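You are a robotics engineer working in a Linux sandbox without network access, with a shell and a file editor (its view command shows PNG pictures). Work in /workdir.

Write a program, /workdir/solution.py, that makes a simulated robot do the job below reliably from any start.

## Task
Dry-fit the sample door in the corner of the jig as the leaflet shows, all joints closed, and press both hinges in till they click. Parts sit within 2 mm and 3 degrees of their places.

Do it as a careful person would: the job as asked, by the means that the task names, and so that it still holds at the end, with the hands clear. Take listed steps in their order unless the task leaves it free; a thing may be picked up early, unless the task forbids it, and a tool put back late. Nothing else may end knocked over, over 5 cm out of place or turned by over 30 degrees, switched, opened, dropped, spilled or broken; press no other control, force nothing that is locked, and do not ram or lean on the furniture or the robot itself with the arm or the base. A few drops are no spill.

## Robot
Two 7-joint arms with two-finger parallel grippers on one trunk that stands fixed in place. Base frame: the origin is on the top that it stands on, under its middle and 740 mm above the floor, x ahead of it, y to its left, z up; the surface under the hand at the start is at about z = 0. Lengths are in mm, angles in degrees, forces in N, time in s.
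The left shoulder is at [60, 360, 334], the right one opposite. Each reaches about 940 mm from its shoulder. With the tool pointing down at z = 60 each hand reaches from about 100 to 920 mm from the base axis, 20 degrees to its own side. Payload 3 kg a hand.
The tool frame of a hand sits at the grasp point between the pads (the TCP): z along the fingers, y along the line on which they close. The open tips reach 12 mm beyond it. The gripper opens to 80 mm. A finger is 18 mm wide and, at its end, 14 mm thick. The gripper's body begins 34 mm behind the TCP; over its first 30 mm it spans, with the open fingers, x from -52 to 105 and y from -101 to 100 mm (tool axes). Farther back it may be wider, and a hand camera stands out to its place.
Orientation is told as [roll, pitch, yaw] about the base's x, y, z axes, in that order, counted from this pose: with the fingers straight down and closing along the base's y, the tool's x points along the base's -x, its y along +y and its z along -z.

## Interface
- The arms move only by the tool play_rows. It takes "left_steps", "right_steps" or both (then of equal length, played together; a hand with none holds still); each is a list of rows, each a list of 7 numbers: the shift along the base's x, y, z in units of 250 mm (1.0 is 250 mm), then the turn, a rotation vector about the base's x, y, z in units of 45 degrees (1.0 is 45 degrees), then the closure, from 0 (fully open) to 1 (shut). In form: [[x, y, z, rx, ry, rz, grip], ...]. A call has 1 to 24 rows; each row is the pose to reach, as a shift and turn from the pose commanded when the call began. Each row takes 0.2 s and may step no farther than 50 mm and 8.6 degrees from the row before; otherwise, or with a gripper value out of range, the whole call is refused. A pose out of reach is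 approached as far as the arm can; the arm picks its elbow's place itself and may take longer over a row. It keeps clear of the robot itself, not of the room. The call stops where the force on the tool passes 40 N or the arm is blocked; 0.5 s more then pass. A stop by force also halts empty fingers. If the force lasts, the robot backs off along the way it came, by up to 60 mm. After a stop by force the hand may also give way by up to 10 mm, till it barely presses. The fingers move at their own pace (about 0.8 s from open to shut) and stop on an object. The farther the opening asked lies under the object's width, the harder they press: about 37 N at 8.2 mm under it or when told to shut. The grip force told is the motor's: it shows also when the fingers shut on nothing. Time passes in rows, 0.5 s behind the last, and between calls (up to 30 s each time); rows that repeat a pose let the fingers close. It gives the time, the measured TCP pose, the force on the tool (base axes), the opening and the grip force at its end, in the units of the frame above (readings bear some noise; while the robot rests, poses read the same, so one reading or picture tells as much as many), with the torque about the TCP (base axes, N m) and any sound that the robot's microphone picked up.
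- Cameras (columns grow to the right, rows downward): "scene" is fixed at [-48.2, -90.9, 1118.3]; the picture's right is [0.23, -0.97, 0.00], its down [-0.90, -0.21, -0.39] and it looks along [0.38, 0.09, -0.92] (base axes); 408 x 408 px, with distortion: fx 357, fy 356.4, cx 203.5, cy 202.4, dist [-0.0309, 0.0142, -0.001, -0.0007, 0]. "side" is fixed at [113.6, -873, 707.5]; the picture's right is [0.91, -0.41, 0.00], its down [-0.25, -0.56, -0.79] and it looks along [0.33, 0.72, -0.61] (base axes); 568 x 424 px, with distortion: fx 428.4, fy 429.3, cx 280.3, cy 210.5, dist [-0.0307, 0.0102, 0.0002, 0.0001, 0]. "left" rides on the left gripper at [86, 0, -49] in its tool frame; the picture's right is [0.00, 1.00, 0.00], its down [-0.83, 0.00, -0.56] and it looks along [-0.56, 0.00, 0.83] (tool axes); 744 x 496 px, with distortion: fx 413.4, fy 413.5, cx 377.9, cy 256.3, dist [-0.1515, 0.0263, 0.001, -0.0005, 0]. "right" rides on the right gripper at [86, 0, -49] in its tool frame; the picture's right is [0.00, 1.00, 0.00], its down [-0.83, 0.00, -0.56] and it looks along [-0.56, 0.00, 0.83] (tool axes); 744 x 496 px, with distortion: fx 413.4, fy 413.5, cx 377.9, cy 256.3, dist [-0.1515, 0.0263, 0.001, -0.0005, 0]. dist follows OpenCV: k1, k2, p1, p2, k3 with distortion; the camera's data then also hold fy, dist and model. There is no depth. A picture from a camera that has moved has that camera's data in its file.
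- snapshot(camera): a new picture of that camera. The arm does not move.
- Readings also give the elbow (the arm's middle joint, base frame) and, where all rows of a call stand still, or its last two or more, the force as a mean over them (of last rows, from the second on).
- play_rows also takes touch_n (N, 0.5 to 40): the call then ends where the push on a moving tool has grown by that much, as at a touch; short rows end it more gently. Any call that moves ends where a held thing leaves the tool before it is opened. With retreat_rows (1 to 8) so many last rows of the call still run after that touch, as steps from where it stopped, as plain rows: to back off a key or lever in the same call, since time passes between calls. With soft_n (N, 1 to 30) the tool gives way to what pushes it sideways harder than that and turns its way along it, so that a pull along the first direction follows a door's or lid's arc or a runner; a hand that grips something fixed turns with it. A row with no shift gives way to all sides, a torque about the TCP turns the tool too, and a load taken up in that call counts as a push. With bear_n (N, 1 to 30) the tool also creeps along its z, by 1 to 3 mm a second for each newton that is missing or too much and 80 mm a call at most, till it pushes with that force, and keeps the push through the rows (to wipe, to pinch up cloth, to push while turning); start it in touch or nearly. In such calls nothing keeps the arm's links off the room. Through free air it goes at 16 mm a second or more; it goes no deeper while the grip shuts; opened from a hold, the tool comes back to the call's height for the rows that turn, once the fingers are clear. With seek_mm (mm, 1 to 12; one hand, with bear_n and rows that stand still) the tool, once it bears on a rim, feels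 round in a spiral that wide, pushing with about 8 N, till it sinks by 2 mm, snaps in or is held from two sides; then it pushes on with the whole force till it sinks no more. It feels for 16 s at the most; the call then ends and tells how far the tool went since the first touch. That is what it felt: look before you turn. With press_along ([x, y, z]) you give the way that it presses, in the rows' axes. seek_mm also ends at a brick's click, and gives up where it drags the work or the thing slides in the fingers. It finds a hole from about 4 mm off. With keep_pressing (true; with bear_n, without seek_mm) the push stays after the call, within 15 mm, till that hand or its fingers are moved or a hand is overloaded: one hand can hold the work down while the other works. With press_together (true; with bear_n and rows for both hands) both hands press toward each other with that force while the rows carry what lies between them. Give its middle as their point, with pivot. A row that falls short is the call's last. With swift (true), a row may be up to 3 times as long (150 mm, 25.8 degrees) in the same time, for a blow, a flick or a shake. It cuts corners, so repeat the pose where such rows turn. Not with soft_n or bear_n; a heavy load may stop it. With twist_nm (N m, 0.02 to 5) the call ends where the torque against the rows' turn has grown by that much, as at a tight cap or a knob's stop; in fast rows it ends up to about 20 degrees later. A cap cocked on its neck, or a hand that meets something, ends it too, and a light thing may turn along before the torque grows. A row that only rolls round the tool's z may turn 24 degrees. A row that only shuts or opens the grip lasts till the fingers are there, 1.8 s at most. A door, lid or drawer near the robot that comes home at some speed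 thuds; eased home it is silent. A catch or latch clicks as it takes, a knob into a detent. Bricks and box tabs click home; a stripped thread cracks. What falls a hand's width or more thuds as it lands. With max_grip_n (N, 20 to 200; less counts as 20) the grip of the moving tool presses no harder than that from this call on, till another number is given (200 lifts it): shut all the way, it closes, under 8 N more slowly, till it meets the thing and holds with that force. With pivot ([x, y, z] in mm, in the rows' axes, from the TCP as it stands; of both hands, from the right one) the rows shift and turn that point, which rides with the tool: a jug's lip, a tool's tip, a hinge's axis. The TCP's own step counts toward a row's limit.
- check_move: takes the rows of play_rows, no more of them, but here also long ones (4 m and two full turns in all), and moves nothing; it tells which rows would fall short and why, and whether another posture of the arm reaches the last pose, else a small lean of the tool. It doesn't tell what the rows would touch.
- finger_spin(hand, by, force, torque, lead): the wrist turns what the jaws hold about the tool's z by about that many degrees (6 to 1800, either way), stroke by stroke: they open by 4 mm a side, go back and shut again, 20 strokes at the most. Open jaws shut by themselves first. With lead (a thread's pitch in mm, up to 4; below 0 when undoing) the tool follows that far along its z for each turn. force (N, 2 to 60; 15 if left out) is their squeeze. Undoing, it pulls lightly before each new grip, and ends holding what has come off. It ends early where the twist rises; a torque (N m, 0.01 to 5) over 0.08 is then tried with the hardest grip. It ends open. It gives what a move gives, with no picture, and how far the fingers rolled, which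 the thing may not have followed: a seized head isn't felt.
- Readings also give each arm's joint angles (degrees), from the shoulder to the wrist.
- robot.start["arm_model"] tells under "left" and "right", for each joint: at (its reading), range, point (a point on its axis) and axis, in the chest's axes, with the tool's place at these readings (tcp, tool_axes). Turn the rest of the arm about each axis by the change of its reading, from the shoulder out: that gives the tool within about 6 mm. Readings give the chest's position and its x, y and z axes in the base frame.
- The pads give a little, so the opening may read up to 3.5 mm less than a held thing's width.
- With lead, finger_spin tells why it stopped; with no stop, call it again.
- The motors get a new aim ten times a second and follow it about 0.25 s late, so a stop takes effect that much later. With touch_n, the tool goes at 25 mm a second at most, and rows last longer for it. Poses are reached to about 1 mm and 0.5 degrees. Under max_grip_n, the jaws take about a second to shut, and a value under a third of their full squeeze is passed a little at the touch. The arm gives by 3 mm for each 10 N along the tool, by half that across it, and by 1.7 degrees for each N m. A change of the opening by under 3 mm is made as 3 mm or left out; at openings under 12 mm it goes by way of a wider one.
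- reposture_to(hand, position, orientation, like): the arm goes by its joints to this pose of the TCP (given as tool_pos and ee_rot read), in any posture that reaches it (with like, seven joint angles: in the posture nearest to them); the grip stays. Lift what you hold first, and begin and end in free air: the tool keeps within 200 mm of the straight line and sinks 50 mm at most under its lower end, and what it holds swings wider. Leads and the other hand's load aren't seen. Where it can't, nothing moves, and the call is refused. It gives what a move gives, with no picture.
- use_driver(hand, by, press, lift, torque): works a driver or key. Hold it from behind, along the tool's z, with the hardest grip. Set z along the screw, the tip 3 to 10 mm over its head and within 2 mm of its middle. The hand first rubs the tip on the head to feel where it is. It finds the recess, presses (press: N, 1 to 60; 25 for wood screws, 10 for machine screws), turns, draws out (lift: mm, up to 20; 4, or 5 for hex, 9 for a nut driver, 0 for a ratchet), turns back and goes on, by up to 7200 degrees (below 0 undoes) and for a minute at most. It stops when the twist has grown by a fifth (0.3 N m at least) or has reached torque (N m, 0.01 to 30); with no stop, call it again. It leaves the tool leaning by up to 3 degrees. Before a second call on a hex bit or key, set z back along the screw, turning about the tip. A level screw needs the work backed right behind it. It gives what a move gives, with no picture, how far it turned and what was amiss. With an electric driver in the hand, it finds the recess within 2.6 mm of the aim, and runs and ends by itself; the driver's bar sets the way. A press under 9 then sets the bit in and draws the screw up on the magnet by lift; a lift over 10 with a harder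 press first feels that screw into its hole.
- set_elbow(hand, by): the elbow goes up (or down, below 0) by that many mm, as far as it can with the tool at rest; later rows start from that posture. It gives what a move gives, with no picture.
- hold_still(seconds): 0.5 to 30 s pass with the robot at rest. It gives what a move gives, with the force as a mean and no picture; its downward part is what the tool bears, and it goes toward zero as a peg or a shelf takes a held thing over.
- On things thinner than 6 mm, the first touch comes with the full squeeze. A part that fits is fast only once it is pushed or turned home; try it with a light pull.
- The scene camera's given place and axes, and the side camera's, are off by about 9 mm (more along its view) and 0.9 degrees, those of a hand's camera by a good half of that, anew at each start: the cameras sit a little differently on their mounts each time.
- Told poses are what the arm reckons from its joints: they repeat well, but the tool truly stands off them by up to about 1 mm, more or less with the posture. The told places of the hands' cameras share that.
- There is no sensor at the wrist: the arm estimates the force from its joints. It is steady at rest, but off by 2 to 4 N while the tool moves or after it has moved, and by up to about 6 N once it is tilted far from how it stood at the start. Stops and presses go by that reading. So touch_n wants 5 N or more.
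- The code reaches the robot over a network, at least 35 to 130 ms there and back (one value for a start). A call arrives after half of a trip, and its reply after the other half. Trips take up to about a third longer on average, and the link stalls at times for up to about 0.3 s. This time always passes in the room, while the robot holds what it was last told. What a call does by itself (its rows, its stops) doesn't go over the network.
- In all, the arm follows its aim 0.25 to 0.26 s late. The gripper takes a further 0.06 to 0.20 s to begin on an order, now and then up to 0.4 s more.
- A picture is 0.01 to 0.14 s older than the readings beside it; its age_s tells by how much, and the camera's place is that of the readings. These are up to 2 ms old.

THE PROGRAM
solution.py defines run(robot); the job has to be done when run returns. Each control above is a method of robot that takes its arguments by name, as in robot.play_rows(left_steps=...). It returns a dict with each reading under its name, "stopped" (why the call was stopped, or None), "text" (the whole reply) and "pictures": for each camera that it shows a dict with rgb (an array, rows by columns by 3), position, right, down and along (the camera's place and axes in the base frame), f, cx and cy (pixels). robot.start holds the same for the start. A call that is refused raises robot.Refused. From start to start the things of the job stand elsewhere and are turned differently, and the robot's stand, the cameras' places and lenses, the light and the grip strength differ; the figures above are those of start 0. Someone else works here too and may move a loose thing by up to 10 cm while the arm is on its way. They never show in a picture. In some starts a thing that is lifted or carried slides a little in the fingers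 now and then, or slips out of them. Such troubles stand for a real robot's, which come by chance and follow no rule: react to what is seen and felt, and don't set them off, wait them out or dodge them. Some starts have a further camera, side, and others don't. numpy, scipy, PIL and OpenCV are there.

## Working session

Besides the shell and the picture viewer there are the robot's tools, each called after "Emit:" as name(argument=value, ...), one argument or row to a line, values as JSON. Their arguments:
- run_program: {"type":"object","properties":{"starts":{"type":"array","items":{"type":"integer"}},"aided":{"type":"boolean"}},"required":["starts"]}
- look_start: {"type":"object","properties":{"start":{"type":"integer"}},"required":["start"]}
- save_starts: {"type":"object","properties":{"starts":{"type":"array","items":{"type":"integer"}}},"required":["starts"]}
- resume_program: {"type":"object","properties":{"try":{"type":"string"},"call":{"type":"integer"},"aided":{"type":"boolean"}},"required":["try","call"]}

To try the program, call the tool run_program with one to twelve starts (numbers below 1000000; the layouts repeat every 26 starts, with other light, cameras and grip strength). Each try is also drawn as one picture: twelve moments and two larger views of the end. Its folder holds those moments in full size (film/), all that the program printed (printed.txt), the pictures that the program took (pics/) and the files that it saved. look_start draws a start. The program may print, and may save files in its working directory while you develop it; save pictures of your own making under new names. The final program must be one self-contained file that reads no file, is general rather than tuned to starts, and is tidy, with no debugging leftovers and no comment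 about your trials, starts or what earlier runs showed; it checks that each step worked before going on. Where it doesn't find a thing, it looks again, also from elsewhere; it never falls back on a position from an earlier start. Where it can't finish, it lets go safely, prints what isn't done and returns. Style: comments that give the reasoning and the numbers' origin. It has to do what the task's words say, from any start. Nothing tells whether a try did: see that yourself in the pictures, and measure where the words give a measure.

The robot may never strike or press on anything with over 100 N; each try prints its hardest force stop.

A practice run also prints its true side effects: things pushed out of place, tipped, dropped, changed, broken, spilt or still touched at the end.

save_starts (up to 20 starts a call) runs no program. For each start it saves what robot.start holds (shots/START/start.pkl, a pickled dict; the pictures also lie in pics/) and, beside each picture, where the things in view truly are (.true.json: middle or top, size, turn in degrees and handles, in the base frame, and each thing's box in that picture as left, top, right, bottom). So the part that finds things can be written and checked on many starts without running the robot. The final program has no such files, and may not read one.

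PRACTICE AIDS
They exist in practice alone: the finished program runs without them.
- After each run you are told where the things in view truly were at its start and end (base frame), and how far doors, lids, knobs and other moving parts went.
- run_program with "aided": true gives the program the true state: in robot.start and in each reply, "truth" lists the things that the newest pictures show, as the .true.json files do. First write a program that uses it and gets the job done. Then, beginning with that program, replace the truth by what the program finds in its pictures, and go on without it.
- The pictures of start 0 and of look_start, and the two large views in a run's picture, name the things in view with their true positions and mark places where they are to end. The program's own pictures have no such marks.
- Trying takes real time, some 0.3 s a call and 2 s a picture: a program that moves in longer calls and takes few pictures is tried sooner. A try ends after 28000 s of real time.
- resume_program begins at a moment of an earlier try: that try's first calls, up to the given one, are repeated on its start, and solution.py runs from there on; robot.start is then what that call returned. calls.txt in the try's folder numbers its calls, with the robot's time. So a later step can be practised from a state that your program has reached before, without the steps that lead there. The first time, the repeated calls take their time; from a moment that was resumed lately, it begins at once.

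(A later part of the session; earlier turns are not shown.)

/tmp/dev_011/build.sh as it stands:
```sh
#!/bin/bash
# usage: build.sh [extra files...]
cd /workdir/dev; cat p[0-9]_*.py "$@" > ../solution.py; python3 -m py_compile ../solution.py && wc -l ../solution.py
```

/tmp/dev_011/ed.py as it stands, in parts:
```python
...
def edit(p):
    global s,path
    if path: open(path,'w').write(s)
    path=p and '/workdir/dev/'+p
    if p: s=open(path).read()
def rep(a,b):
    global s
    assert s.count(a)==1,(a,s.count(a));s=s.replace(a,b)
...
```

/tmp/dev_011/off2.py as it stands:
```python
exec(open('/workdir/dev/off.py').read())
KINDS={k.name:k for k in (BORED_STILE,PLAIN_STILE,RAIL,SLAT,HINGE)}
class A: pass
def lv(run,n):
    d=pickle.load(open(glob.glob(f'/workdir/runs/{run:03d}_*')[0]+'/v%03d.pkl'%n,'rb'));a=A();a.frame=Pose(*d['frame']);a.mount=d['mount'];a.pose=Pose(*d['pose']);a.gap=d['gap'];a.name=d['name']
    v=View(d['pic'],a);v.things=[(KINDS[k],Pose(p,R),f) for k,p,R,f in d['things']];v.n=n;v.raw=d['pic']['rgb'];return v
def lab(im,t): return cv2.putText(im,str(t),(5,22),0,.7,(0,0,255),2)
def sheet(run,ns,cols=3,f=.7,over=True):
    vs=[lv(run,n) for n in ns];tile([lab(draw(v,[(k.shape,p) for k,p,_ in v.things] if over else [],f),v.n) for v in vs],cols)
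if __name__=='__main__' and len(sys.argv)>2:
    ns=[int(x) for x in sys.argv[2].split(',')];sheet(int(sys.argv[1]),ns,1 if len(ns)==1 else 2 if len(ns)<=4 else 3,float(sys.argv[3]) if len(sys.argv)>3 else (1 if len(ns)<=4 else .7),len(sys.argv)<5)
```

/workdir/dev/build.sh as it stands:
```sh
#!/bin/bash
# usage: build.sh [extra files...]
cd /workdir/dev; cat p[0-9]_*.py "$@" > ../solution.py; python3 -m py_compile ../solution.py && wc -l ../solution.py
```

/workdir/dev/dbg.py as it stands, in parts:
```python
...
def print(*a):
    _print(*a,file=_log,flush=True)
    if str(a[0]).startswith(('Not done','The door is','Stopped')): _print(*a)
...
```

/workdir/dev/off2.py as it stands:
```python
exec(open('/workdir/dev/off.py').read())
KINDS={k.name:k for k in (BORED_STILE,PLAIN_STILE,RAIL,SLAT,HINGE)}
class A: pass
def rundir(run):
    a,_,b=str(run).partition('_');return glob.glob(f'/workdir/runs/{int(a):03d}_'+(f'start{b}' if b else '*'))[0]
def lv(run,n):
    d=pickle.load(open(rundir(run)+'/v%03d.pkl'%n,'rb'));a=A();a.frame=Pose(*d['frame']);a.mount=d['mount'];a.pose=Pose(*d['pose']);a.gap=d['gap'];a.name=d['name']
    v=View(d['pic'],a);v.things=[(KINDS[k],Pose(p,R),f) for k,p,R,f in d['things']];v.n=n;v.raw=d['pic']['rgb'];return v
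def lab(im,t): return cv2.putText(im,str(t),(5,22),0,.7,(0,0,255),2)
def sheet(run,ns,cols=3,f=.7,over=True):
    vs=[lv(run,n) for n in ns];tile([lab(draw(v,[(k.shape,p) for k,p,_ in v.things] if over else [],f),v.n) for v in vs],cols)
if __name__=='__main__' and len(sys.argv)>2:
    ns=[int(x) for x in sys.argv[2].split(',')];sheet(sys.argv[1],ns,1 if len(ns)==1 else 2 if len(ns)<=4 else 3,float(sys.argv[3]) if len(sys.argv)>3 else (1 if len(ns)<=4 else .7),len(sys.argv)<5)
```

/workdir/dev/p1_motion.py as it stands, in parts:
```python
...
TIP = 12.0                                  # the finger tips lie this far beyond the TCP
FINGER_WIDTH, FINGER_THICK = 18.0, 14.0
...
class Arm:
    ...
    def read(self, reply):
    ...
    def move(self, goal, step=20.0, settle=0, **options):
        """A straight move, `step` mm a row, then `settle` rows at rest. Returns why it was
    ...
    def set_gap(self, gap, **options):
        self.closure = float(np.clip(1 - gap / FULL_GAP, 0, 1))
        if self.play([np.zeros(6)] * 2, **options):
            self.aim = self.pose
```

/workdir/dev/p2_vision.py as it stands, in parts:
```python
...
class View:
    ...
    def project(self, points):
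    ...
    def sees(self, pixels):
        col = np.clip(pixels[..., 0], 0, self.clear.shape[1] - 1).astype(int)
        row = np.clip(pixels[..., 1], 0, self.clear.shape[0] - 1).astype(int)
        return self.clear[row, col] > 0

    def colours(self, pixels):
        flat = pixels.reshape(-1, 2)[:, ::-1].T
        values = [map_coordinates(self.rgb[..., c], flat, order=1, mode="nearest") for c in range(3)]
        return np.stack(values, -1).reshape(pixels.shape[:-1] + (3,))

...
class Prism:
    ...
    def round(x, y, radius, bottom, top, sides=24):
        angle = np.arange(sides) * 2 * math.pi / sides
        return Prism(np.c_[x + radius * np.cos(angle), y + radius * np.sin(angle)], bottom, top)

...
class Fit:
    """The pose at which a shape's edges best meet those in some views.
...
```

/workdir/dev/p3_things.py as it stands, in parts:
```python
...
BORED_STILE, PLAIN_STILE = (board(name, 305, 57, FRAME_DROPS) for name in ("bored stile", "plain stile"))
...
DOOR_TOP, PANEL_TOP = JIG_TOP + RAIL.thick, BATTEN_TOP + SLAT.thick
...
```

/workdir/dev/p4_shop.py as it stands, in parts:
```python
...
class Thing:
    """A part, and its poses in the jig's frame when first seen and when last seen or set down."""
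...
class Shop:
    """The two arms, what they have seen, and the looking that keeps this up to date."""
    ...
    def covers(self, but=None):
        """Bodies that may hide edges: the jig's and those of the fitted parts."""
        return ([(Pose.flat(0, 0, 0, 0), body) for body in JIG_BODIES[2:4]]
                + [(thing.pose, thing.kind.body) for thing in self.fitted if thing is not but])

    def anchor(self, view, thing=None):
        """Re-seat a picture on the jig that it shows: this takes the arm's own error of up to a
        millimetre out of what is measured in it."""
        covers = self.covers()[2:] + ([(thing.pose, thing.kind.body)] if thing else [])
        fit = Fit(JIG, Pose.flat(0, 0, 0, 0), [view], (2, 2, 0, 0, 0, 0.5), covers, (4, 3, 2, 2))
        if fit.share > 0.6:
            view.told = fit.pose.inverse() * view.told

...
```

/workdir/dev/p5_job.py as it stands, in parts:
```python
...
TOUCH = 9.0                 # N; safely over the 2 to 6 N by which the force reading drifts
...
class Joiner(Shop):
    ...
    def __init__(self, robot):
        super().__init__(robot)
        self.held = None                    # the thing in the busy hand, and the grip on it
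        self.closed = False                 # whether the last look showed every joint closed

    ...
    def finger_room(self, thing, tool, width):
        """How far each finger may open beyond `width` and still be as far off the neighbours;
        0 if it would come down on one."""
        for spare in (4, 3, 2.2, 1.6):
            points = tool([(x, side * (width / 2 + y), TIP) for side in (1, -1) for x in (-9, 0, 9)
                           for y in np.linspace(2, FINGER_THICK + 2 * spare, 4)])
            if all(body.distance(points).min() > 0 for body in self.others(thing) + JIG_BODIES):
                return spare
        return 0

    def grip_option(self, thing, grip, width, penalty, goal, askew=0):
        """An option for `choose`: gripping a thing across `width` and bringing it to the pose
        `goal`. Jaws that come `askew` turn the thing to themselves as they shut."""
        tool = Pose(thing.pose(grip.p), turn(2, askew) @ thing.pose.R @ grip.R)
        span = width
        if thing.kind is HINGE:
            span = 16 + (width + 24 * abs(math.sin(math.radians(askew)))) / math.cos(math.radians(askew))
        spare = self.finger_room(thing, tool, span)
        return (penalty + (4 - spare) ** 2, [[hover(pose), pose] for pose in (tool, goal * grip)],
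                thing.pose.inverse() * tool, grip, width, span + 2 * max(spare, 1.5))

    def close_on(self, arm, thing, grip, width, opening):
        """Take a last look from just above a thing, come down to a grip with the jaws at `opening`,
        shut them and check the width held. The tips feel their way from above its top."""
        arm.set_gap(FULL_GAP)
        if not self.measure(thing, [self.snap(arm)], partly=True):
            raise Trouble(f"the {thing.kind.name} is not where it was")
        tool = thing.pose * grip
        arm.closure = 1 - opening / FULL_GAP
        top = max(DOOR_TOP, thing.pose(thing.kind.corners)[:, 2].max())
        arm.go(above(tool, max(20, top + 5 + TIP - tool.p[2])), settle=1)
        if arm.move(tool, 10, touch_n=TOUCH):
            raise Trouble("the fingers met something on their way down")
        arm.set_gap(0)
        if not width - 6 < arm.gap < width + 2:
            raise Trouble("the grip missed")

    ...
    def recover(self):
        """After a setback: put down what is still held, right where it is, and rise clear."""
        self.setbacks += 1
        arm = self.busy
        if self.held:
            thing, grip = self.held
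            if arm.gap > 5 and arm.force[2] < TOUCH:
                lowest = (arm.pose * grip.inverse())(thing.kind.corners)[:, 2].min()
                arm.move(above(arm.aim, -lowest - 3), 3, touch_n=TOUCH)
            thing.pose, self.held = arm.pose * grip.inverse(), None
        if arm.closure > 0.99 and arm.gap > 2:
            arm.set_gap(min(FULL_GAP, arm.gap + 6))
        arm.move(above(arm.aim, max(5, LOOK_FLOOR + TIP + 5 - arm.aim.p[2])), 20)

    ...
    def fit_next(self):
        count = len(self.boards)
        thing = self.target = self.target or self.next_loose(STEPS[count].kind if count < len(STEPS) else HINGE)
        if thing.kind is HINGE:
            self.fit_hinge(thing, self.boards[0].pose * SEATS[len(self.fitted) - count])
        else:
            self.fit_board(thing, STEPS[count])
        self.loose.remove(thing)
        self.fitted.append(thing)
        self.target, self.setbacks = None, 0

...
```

```bash
cd /workdir; cat > /tmp/bead.py <<'E'
import sys
args=sys.argv[1:];sys.argv=sys.argv[:1]
exec(open('/workdir/dev/off2.py').read())
def beads(v):
    xs=np.arange(50,207,.1);ys=np.arange(75,230,4.)
    P=np.stack(np.broadcast_arrays(xs[:,None],ys[None],PANEL_TOP),-1)
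    px=v.project(P);ok=v.sees(px).all(0);c=v.colours(px)[:,ok].mean(-1);pr=np.median(c/np.median(c,0),1)
    out=[]
    for k in range(4):
        cs=np.arange(-3.5,3.51,.05)+68.5+40*k
        f=lambda x:np.interp(x,xs,pr)
        sc=sum(f(cs+s*b-2.2)+f(cs+s*b+2.2)-2*f(cs+s*b) for s in(1,-1) for b in (B,))
        out.append(cs[sc.argmax()]-68.5-40*k)
    return np.array(out),xs,pr
B=3.0
for r in args:
    d=rundir(r);ns=sorted(int(f[-7:-4]) for f in glob.glob(d+'/v*.pkl'))
    v=lv(r,ns[-1]);sh=Shop.__new__(Shop);sh.fitted=[Thing(k,p) for k,p,f in v.things if f];sh.loose=[]
    sh.anchor(v);o,xs,pr=beads(v)
    if len(args)==1:
        m=[i for i in range(1,len(pr)-1) if pr[i]<pr[i-1] and pr[i]<=pr[i+1] and pr[i]<np.median(pr[max(0,i-30):i+30])-.02];print([(round(xs[i],1),round(pr[i],2)) for i in m])
    st=[Fit(t.kind.shape,t.pose,[v],(5,5,0,0,0,2),sh.covers(t)).pose.p[0] for t in sh.fitted if t.kind in(BORED_STILE,PLAIN_STILE)]
    print(r,o.round(2).tolist(),'stiles',(np.array(st)-(28.5,228.5)).round(2).tolist(),v.arm.name)
E
python3 /tmp/bead.py 30_138; python3 /tmp/bead.py 30_128 30_129 30_130 30_131 30_132 30_134 30_135 30_136 30_137 30_138 30_139
```

```text
[(np.float64(59.0), np.float32(0.53)), (np.float64(65.0), np.float32(0.58)), (np.float64(70.6), np.float32(0.68)), (np.float64(88.0), np.float32(0.65)), (np.float64(104.7), np.float32(0.85)), (np.float64(111.0), np.float32(0.88)), (np.float64(127.7), np.float32(0.72)), (np.float64(127.9), np.float32(0.73)), (np.float64(144.9), np.float32(0.9)), (np.float64(150.6), np.float32(0.91)), (np.float64(151.2), np.float32(0.89)), (np.float64(168.4), np.float32(0.44)), (np.float64(186.2), np.float32(0.88)), (np.float64(192.3), np.float32(0.87)), (np.float64(202.9), np.float32(0.51))]
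30_138 [-0.5, -0.6, -0.5, 0.7] stiles [0.54, 0.4] left
30_128 [-1.3, -0.7, -0.8, 0.1] stiles [-0.61, -0.1] left
30_129 [-1.2, -1.3, -1.3, -1.0] stiles [-0.72, -0.09] left
30_130 [-1.2, -0.9, -0.5, -0.3] stiles [-0.73, -0.1] right
30_131 [-0.6, -0.6, 0.3, 0.5] stiles [-0.01, 0.44] left
30_132 [-0.5, -0.4, -0.4, -0.2] stiles [-0.05, 0.4] left
30_134 [-0.9, -0.9, -0.6, 0.5] stiles [-0.31, -0.12] left
30_135 [-0.8, -0.8, -0.8, -0.8] stiles [-0.37, 0.05] left
30_136 [-0.9, -0.6, -0.2, -0.1] stiles [-0.67, -0.24] left
30_137 [-1.3, -1.3, -0.8, -0.6] stiles [-0.64, 0.1] left
30_138 [-0.5, -0.6, -0.5, 0.7] stiles [0.54, 0.4] left
30_139 [-1.0, -1.0, -0.9, -0.4] stiles [-0.41, 0.14] left
```

```bash
cd /workdir; s(){ echo "=== $1"; sed -n "$2p" runs/030_start$1/log.txt | cut -c1-${3:-200}; }; s 131 13,34; awk '$2>150 && $2<175' runs/030_start131/calls.txt | cut -c1-160; s 131 58,70 150; s 139 88,91
```

```text
=== 131
 found hinge [-33.6 645.2  17.5] y-72.3 t107.5
t137 bored stile offset [207.75, -244.24, -12.0] yaw 97.39  t0.0
 > lay
  TROUBLE the right arm was stopped: stopped (right hand): the held thing left the tool; the commanded pose is now the measured one
  move r t169 aim [ 32.6 167.4  45.1] d [0. 0. 0.] F [1.7 0.9 4.9] gap 0.0 J [52, 29, -9, 130, 45, 18, 92] stopped in row 6 (right hand): the force on the tool passed its limit at 40 
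   TEXT stopped in row 6 (right hand): the force on the tool passed its limit at 40 N (the readings are from after the stop); the commanded pose is now the measured one | right joints allow a turn abo
  best measure [22] [ 35.4 165.4  39.5] y90.5 t0.1 moved [ 2.8 -2.   0. ] s0.49 w0.00 k0.90
t174 bored stile offset [4.64, 18.72, 0.62] yaw 0.49  t0.2
 > slide [0. 0.]
  OTHER POSTURE r [71, -1, -21, 146, -29, 27, -105] [52, -1, -2, 147, -28, 27, -106]
t194 bored stile offset [0.25, 0.32, 0.0] yaw -0.00  t0.0
t195 REVIEW (0.1 0.2 0.0)
 groove rail [ -47.2 -277.2   19. ] y172.6 t0.0 True
t208 first rail offset [-175.74, -305.68, -12.0] yaw -7.45  t0.0
 > lay
t239 first rail offset [22.49, 12.59, 0.0] yaw 0.11  t0.0
 > slide [0. 0.]
t259 first rail offset [1.08, 0.29, 0.0] yaw 0.14  t0.0
 > slide [-0.8  0. ]
t276 first rail offset [-0.13, 0.05, 0.0] yaw 0.04  t0.0
  OTHER POSTURE l [73, -1, -26, 135, 13, 58, 39] [55, -1, -8, 135, 13, 58, 39]
t280 REVIEW (-0.4 0.2 0.0) (-0.3 0.1 0.1)
94 151.6 s play_rows
95 152.9 s play_rows
96 155.3 s play_rows
97 156.6 s reposture_to
98 157.9 s reposture_to
99 159.2 s reposture_to
100 160.3 s reposture_to
101 161.7 s reposture_to
102 167.1 s play_rows
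103 168.9 s play_rows
104 170.5 s play_rows
105 172.2 s reposture_to
106 173.9 s reposture_to
107 174.0 s snapshot
=== 131
 > push 0 [0. 0.]
t548 slat 4 offset [-0.72, 0.98, 0.0] yaw 0.32  t0.0
t550 REVIEW (-0.6 0.4 -0.0) (-0.3 0.1 0.1) (0.0 -0.5 0.2) (0.0 -0.2 0.2) (-0.0 0.3 0.1) (-0.8 1.1 0.4)
 groove rail [ 191.5 -290.8   19. ] y-177.8 t0.0 True
t560 second rail offset [63.0, -567.29, -12.0] yaw -177.76  t0.0
 > lay
  TROUBLE the grip missed
  best measure [59] [ 191.1 -290.1   19. ] y-177.8 t0.0 moved [-0.   0.1  0. ] s0.01 w0.00 k63.25
  fit measure [59] [ 191.1 -290.1   19. ] y-177.8 t0.0 moved [-0.  0.  0.] s0.01 w0.00 k63.25 
 > search
 groove rail [ 275.8 -263.    19. ] y-177.3 t0.0 True
t605 second rail offset [147.31, -539.54, -12.0] yaw -177.27  t0.0
  OTHER POSTURE l [73, -1, -26, 135, 13, 58, 39] [47, -1, 0, 134, 14, 59, 39]
=== 139
  best line_up [79] [20.8 62.1 59.3] y90.1 t0.9 moved [-0.8 -0.5  0. ] s0.82 w0.69 k0.65
  fit line_up [79] [22.7 62.3 31. ] y90.0 t0.0 moved [ 1.3 -0.2  0. ] s1.00 w1.00 k0.19 
  lineup [2.8 0.1 0.1] [12.6 62.6 89.8] y-0.1 t179.2
  inserted [-0.1  0.3  2.1] l t848 aim [12.8 62.4 92.3] d [-0.3  0.5 -0.4] F [1.3 1.3 1.1] gap 18.0 J [-66, 54, 78, 147, -78, 54, 74]  
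```

```bash
cd /workdir; cat dev/ed.py; mkdir -p dev/old30; cp dev/p*.py dev/old30/; python3 - <<'E'
exec(open('/workdir/dev/ed.py').read())
edit('p5_job.py')
rep('''            points = tool([(x, side * (width / 2 + y), TIP) for side in (1, -1) for x in (-9, 0, 9)
                           for y in np.linspace(2, FINGER_THICK + 2 * spare, 4)])
''','''            points = tool([(x, side * (width / 2 + y), TIP - z) for side in (1, -1) for x in (-9, 0, 9)
                           for y in np.linspace(2, FINGER_THICK + 2 * spare, 4) for z in (0, 5, 10)])
''')
rep('''        self.closed = False                 # whether''','''        self.bumps = []                     # where the fingers met something unknown on this part
        self.closed = False                 # whether''')
rep('''        spare = self.finger_room(thing, tool, span)
        return (penalty + (4 - spare) ** 2, [[''','''        spare = self.finger_room(thing, tool, span)
        penalty += (4 - spare) ** 2 + 6 * sum(np.linalg.norm(tool.p - bump) < 19 for bump in self.bumps)
        return (penalty, [[''')
rep('''        if arm.move(tool, 10, touch_n=TOUCH):
            raise''','''        if arm.move(tool, 10, touch_n=TOUCH):
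            self.bumps.append(tool.p)
            raise''')
rep('''            thing, grip = self.held
            if arm.gap''','''            thing, grip = self.held
            arm.set_gap(0)                  # if it has slipped out, the fingers may still be closing
            if arm.gap''')
rep('''        self.target, self.setbacks = None, 0''','''        self.target, self.setbacks, self.bumps = None, 0, []''')
edit(None)
E
grep -n "set_gap" dev/p1_motion.py; cat /tmp/m4.py; cat dev/mkres.py | head -30
```

```text
path=None
def edit(p):
    global s,path
    if path: open(path,'w').write(s)
    path=p and '/workdir/dev/'+p
    if p: s=open(path).read()
def rep(a,b):
    global s
    assert s.count(a)==1,(a,s.count(a));s=s.replace(a,b)
def between(a,b,new):
    global s
    i=s.index(a);j=s.index(b,i) if b else len(s);s=s[:i]+new+s[j:]
459:    def set_gap(self, gap, **options):
class Done(Exception): pass
def run(robot):
    j=restore(robot);j.get_ready=lambda:None
    k=STEPS[len(j.boards)].kind if len(j.boards)<8 else HINGE
    j.target=min((t for t in j.loose if t.kind is k),key=lambda t:np.linalg.norm(t.pose.p[:2]-NEAR_TO))
    old=j.fit_next;n=len(j.fitted)
    def fn():
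        if len(j.fitted)>=n+MORE: raise Done
        old()
    j.fit_next=fn
    global PATIENCE;PATIENCE=5
    try: j.build()
    except (Done,Trouble): pass
import sys,pickle,glob,numpy as np
a,_,b=sys.argv[1].partition('_');n=int(sys.argv[2])
d0=glob.glob(f'/workdir/runs/{int(a):03d}_'+(f'start{b}' if b else '*'))[0]
arms={}
for f in sorted(glob.glob(d0+'/v*.pkl')):
    if int(f[-7:-4])>n: break
    d=pickle.load(open(f,'rb'));arms[d['name']]=(d['frame'][0].tolist(),d['frame'][1].tolist(),d['mount'].tolist())
am=pickle.load(open(glob.glob('/workdir/shots/0/start.pkl')[0],'rb'))['arm_model']
am={k:{'range':np.array(am[k]['range']).tolist()} for k in ('left','right')}
print('STATE=',dict(arms=arms,busy=d['name'],am=am,things=[(k,p.tolist(),R.tolist(),f) for k,p,R,f in d['things']]))
print('''
def restore(robot):
    robot.start=dict(robot.start);robot.start.setdefault('arm_model',STATE['am'])
    if 'left_ee_rot' not in robot.start: robot.start.update(robot.hold_still(seconds=0.5))
    j=Joiner(robot);K={k.name:k for k in NEEDED}
    for a in list(j.arms):
        if a.name in STATE['arms']:
            p,R,m=STATE['arms'][a.name];a.shift_frame(Pose(p,R));a.mount[:]=m
            if a.name==STATE['busy']: j.busy=a
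            if a.reply[a.name+'_gripper_force']>10: a.closure=1.0
    for k,p,R,f in STATE['things']:
        t=Thing(K[k],Pose(p,R));t.groove_known|=f;(j.fitted if f else j.loose).append(t)
    j.mark_room(j.arms[0].frame,Pose.flat(-44,157,0,90),240);j.mark_hinges()
    return j
''')
```

```bash
cd /workdir; python3 dev/mkres.py 30_133 51 > /tmp/state.py; echo 'NEAR_TO=(161,433);MORE=2' >> /tmp/state.py; dev/build.sh dbg.py /tmp/state.py /tmp/m4.py
```

```text
2065 ../solution.py
```

Emit:
resume_program(
  try="030_start133",
  call=256,
)

```text
start 133: the program ran to its end; ended at 509 s after 90 calls; force stops 0; side effects: none; picture: runs/031_start133/film.png
truly, at the start (base frame, mm): bored stile middle [356.0, 350.0, 10.0], turned -1.0 degrees; door rail middle [286.0, 544.0, 10.0], turned 4.0 degrees; door rail middle [498.0, 540.0, 10.0], turned -2.0 degrees; plain stile middle [367.0, 447.0, 10.0], turned -3.0 degrees; beaded slat middle [198.0, -204.0, 15.0], turned -106.0 degrees; beaded slat middle [265.0, -225.0, 15.0], turned -107.0 degrees; beaded slat middle [333.0, -243.0, 15.0], turned -106.0 degrees; beaded slat middle [399.0, -264.0, 15.0], turned -107.0 degrees; cup hinge middle [514.0, -256.0, 9.0], turned -44.0 degrees; cup hinge middle [687.0, -136.0, 9.0], turned -104.0 degrees; leaflet middle [642.0, 150.0, 133.0], turned -90.0 degrees; palm sander switch middle [898.0, -318.0, 223.0], turned to -0.0 degrees (shut 0.0, open 50.0); battery pack middle [930.0, -280.0, 297.0], turned -130.0 degrees; palm sander middle [957.0, -247.0, 221.0], turned -130.0 degrees; sander pad middle [930.0, -280.0, 166.0], turned to -0.0 degrees (shut 0.0, open 360.0); line laser switch middle [915.0, 140.0, 273.0], turned to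 -0.0 degrees (shut 0.0, open 50.0)
truly, at the end (base frame, mm): bored stile middle [472.0, 107.0, 22.0], turned -90.0 degrees; door rail middle [286.0, 544.0, 10.0], turned 4.0 degrees; door rail middle [372.0, 231.0, 22.0], turned 0.0 degrees; plain stile middle [367.0, 447.0, 10.0], turned -3.0 degrees; beaded slat middle [198.0, -204.0, 15.0], turned -106.0 degrees; beaded slat middle [352.0, 107.0, 21.0], turned -90.0 degrees; beaded slat middle [392.0, 107.0, 21.0], turned 90.0 degrees; beaded slat middle [433.0, 106.0, 21.0], turned -90.0 degrees; cup hinge middle [514.0, -256.0, 9.0], turned -44.0 degrees; cup hinge middle [687.0, -136.0, 9.0], turned -104.0 degrees; leaflet middle [642.0, 150.0, 133.0], turned -90.0 degrees; slat rest middle [299.0, -233.0, 6.0], turned -106.0 degrees
truly, parts that move: palm sander switch turns from 0 (shut) to 50 (open) degrees: -0 at the start, -0 to -0 on the way, -0 at the end; sander pad turns from 0 (shut) to 360 (open) degrees: -0 at the start, -0 to -0 on the way, -0 at the end; line laser switch turns from 0 (shut) to 50 (open) degrees: -0 at the start, -0 to -0 on the way, -0 at the end; moisture meter power button slides from 0 (shut) to 3 (open) mm: -0 at the start, -0 to -0 on the way, -0 at the end
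```

```bash
cd /workdir; cut -c1-150 runs/031_start133/log.txt | head -24; dev/build.sh dbg.py
```

```text
t377 slat 2 offset [52.78, 280.08, -6.6] yaw -14.10  t0.0
t380 REVIEW (0.1 -0.0 0.1) (0.3 -0.1 0.1) (-0.4 0.4 -0.2)
t381 slat 2 offset [53.02, 280.18, -6.6] yaw -14.15  t0.0
 > lay
t423 slat 2 offset [23.58, 0.45, 0.0] yaw 0.38  t0.0
 > push 0 [0. 0.]
t436 slat 2 offset [0.5, 0.38, 0.0] yaw 0.02  t0.0
t438 REVIEW (-0.7 0.0 -0.1) (-0.5 -0.2 0.0) (0.0 0.7 -0.1) (0.2 0.5 -0.0)
t444 slat 3 offset [85.41, 332.53, -6.6] yaw -16.73  t0.0
 > lay
t484 slat 3 offset [23.38, -0.72, 0.0] yaw -0.07  t0.0
 > push 0 [0. 0.]
t507 slat 3 offset [-0.4, -0.69, 0.0] yaw -0.15  t0.0
t509 REVIEW (0.1 0.2 -0.0) (0.1 0.1 -0.0) (-0.0 0.4 0.0) (0.0 0.2 -0.1) (-0.2 -0.7 -0.3)
2035 ../solution.py
```

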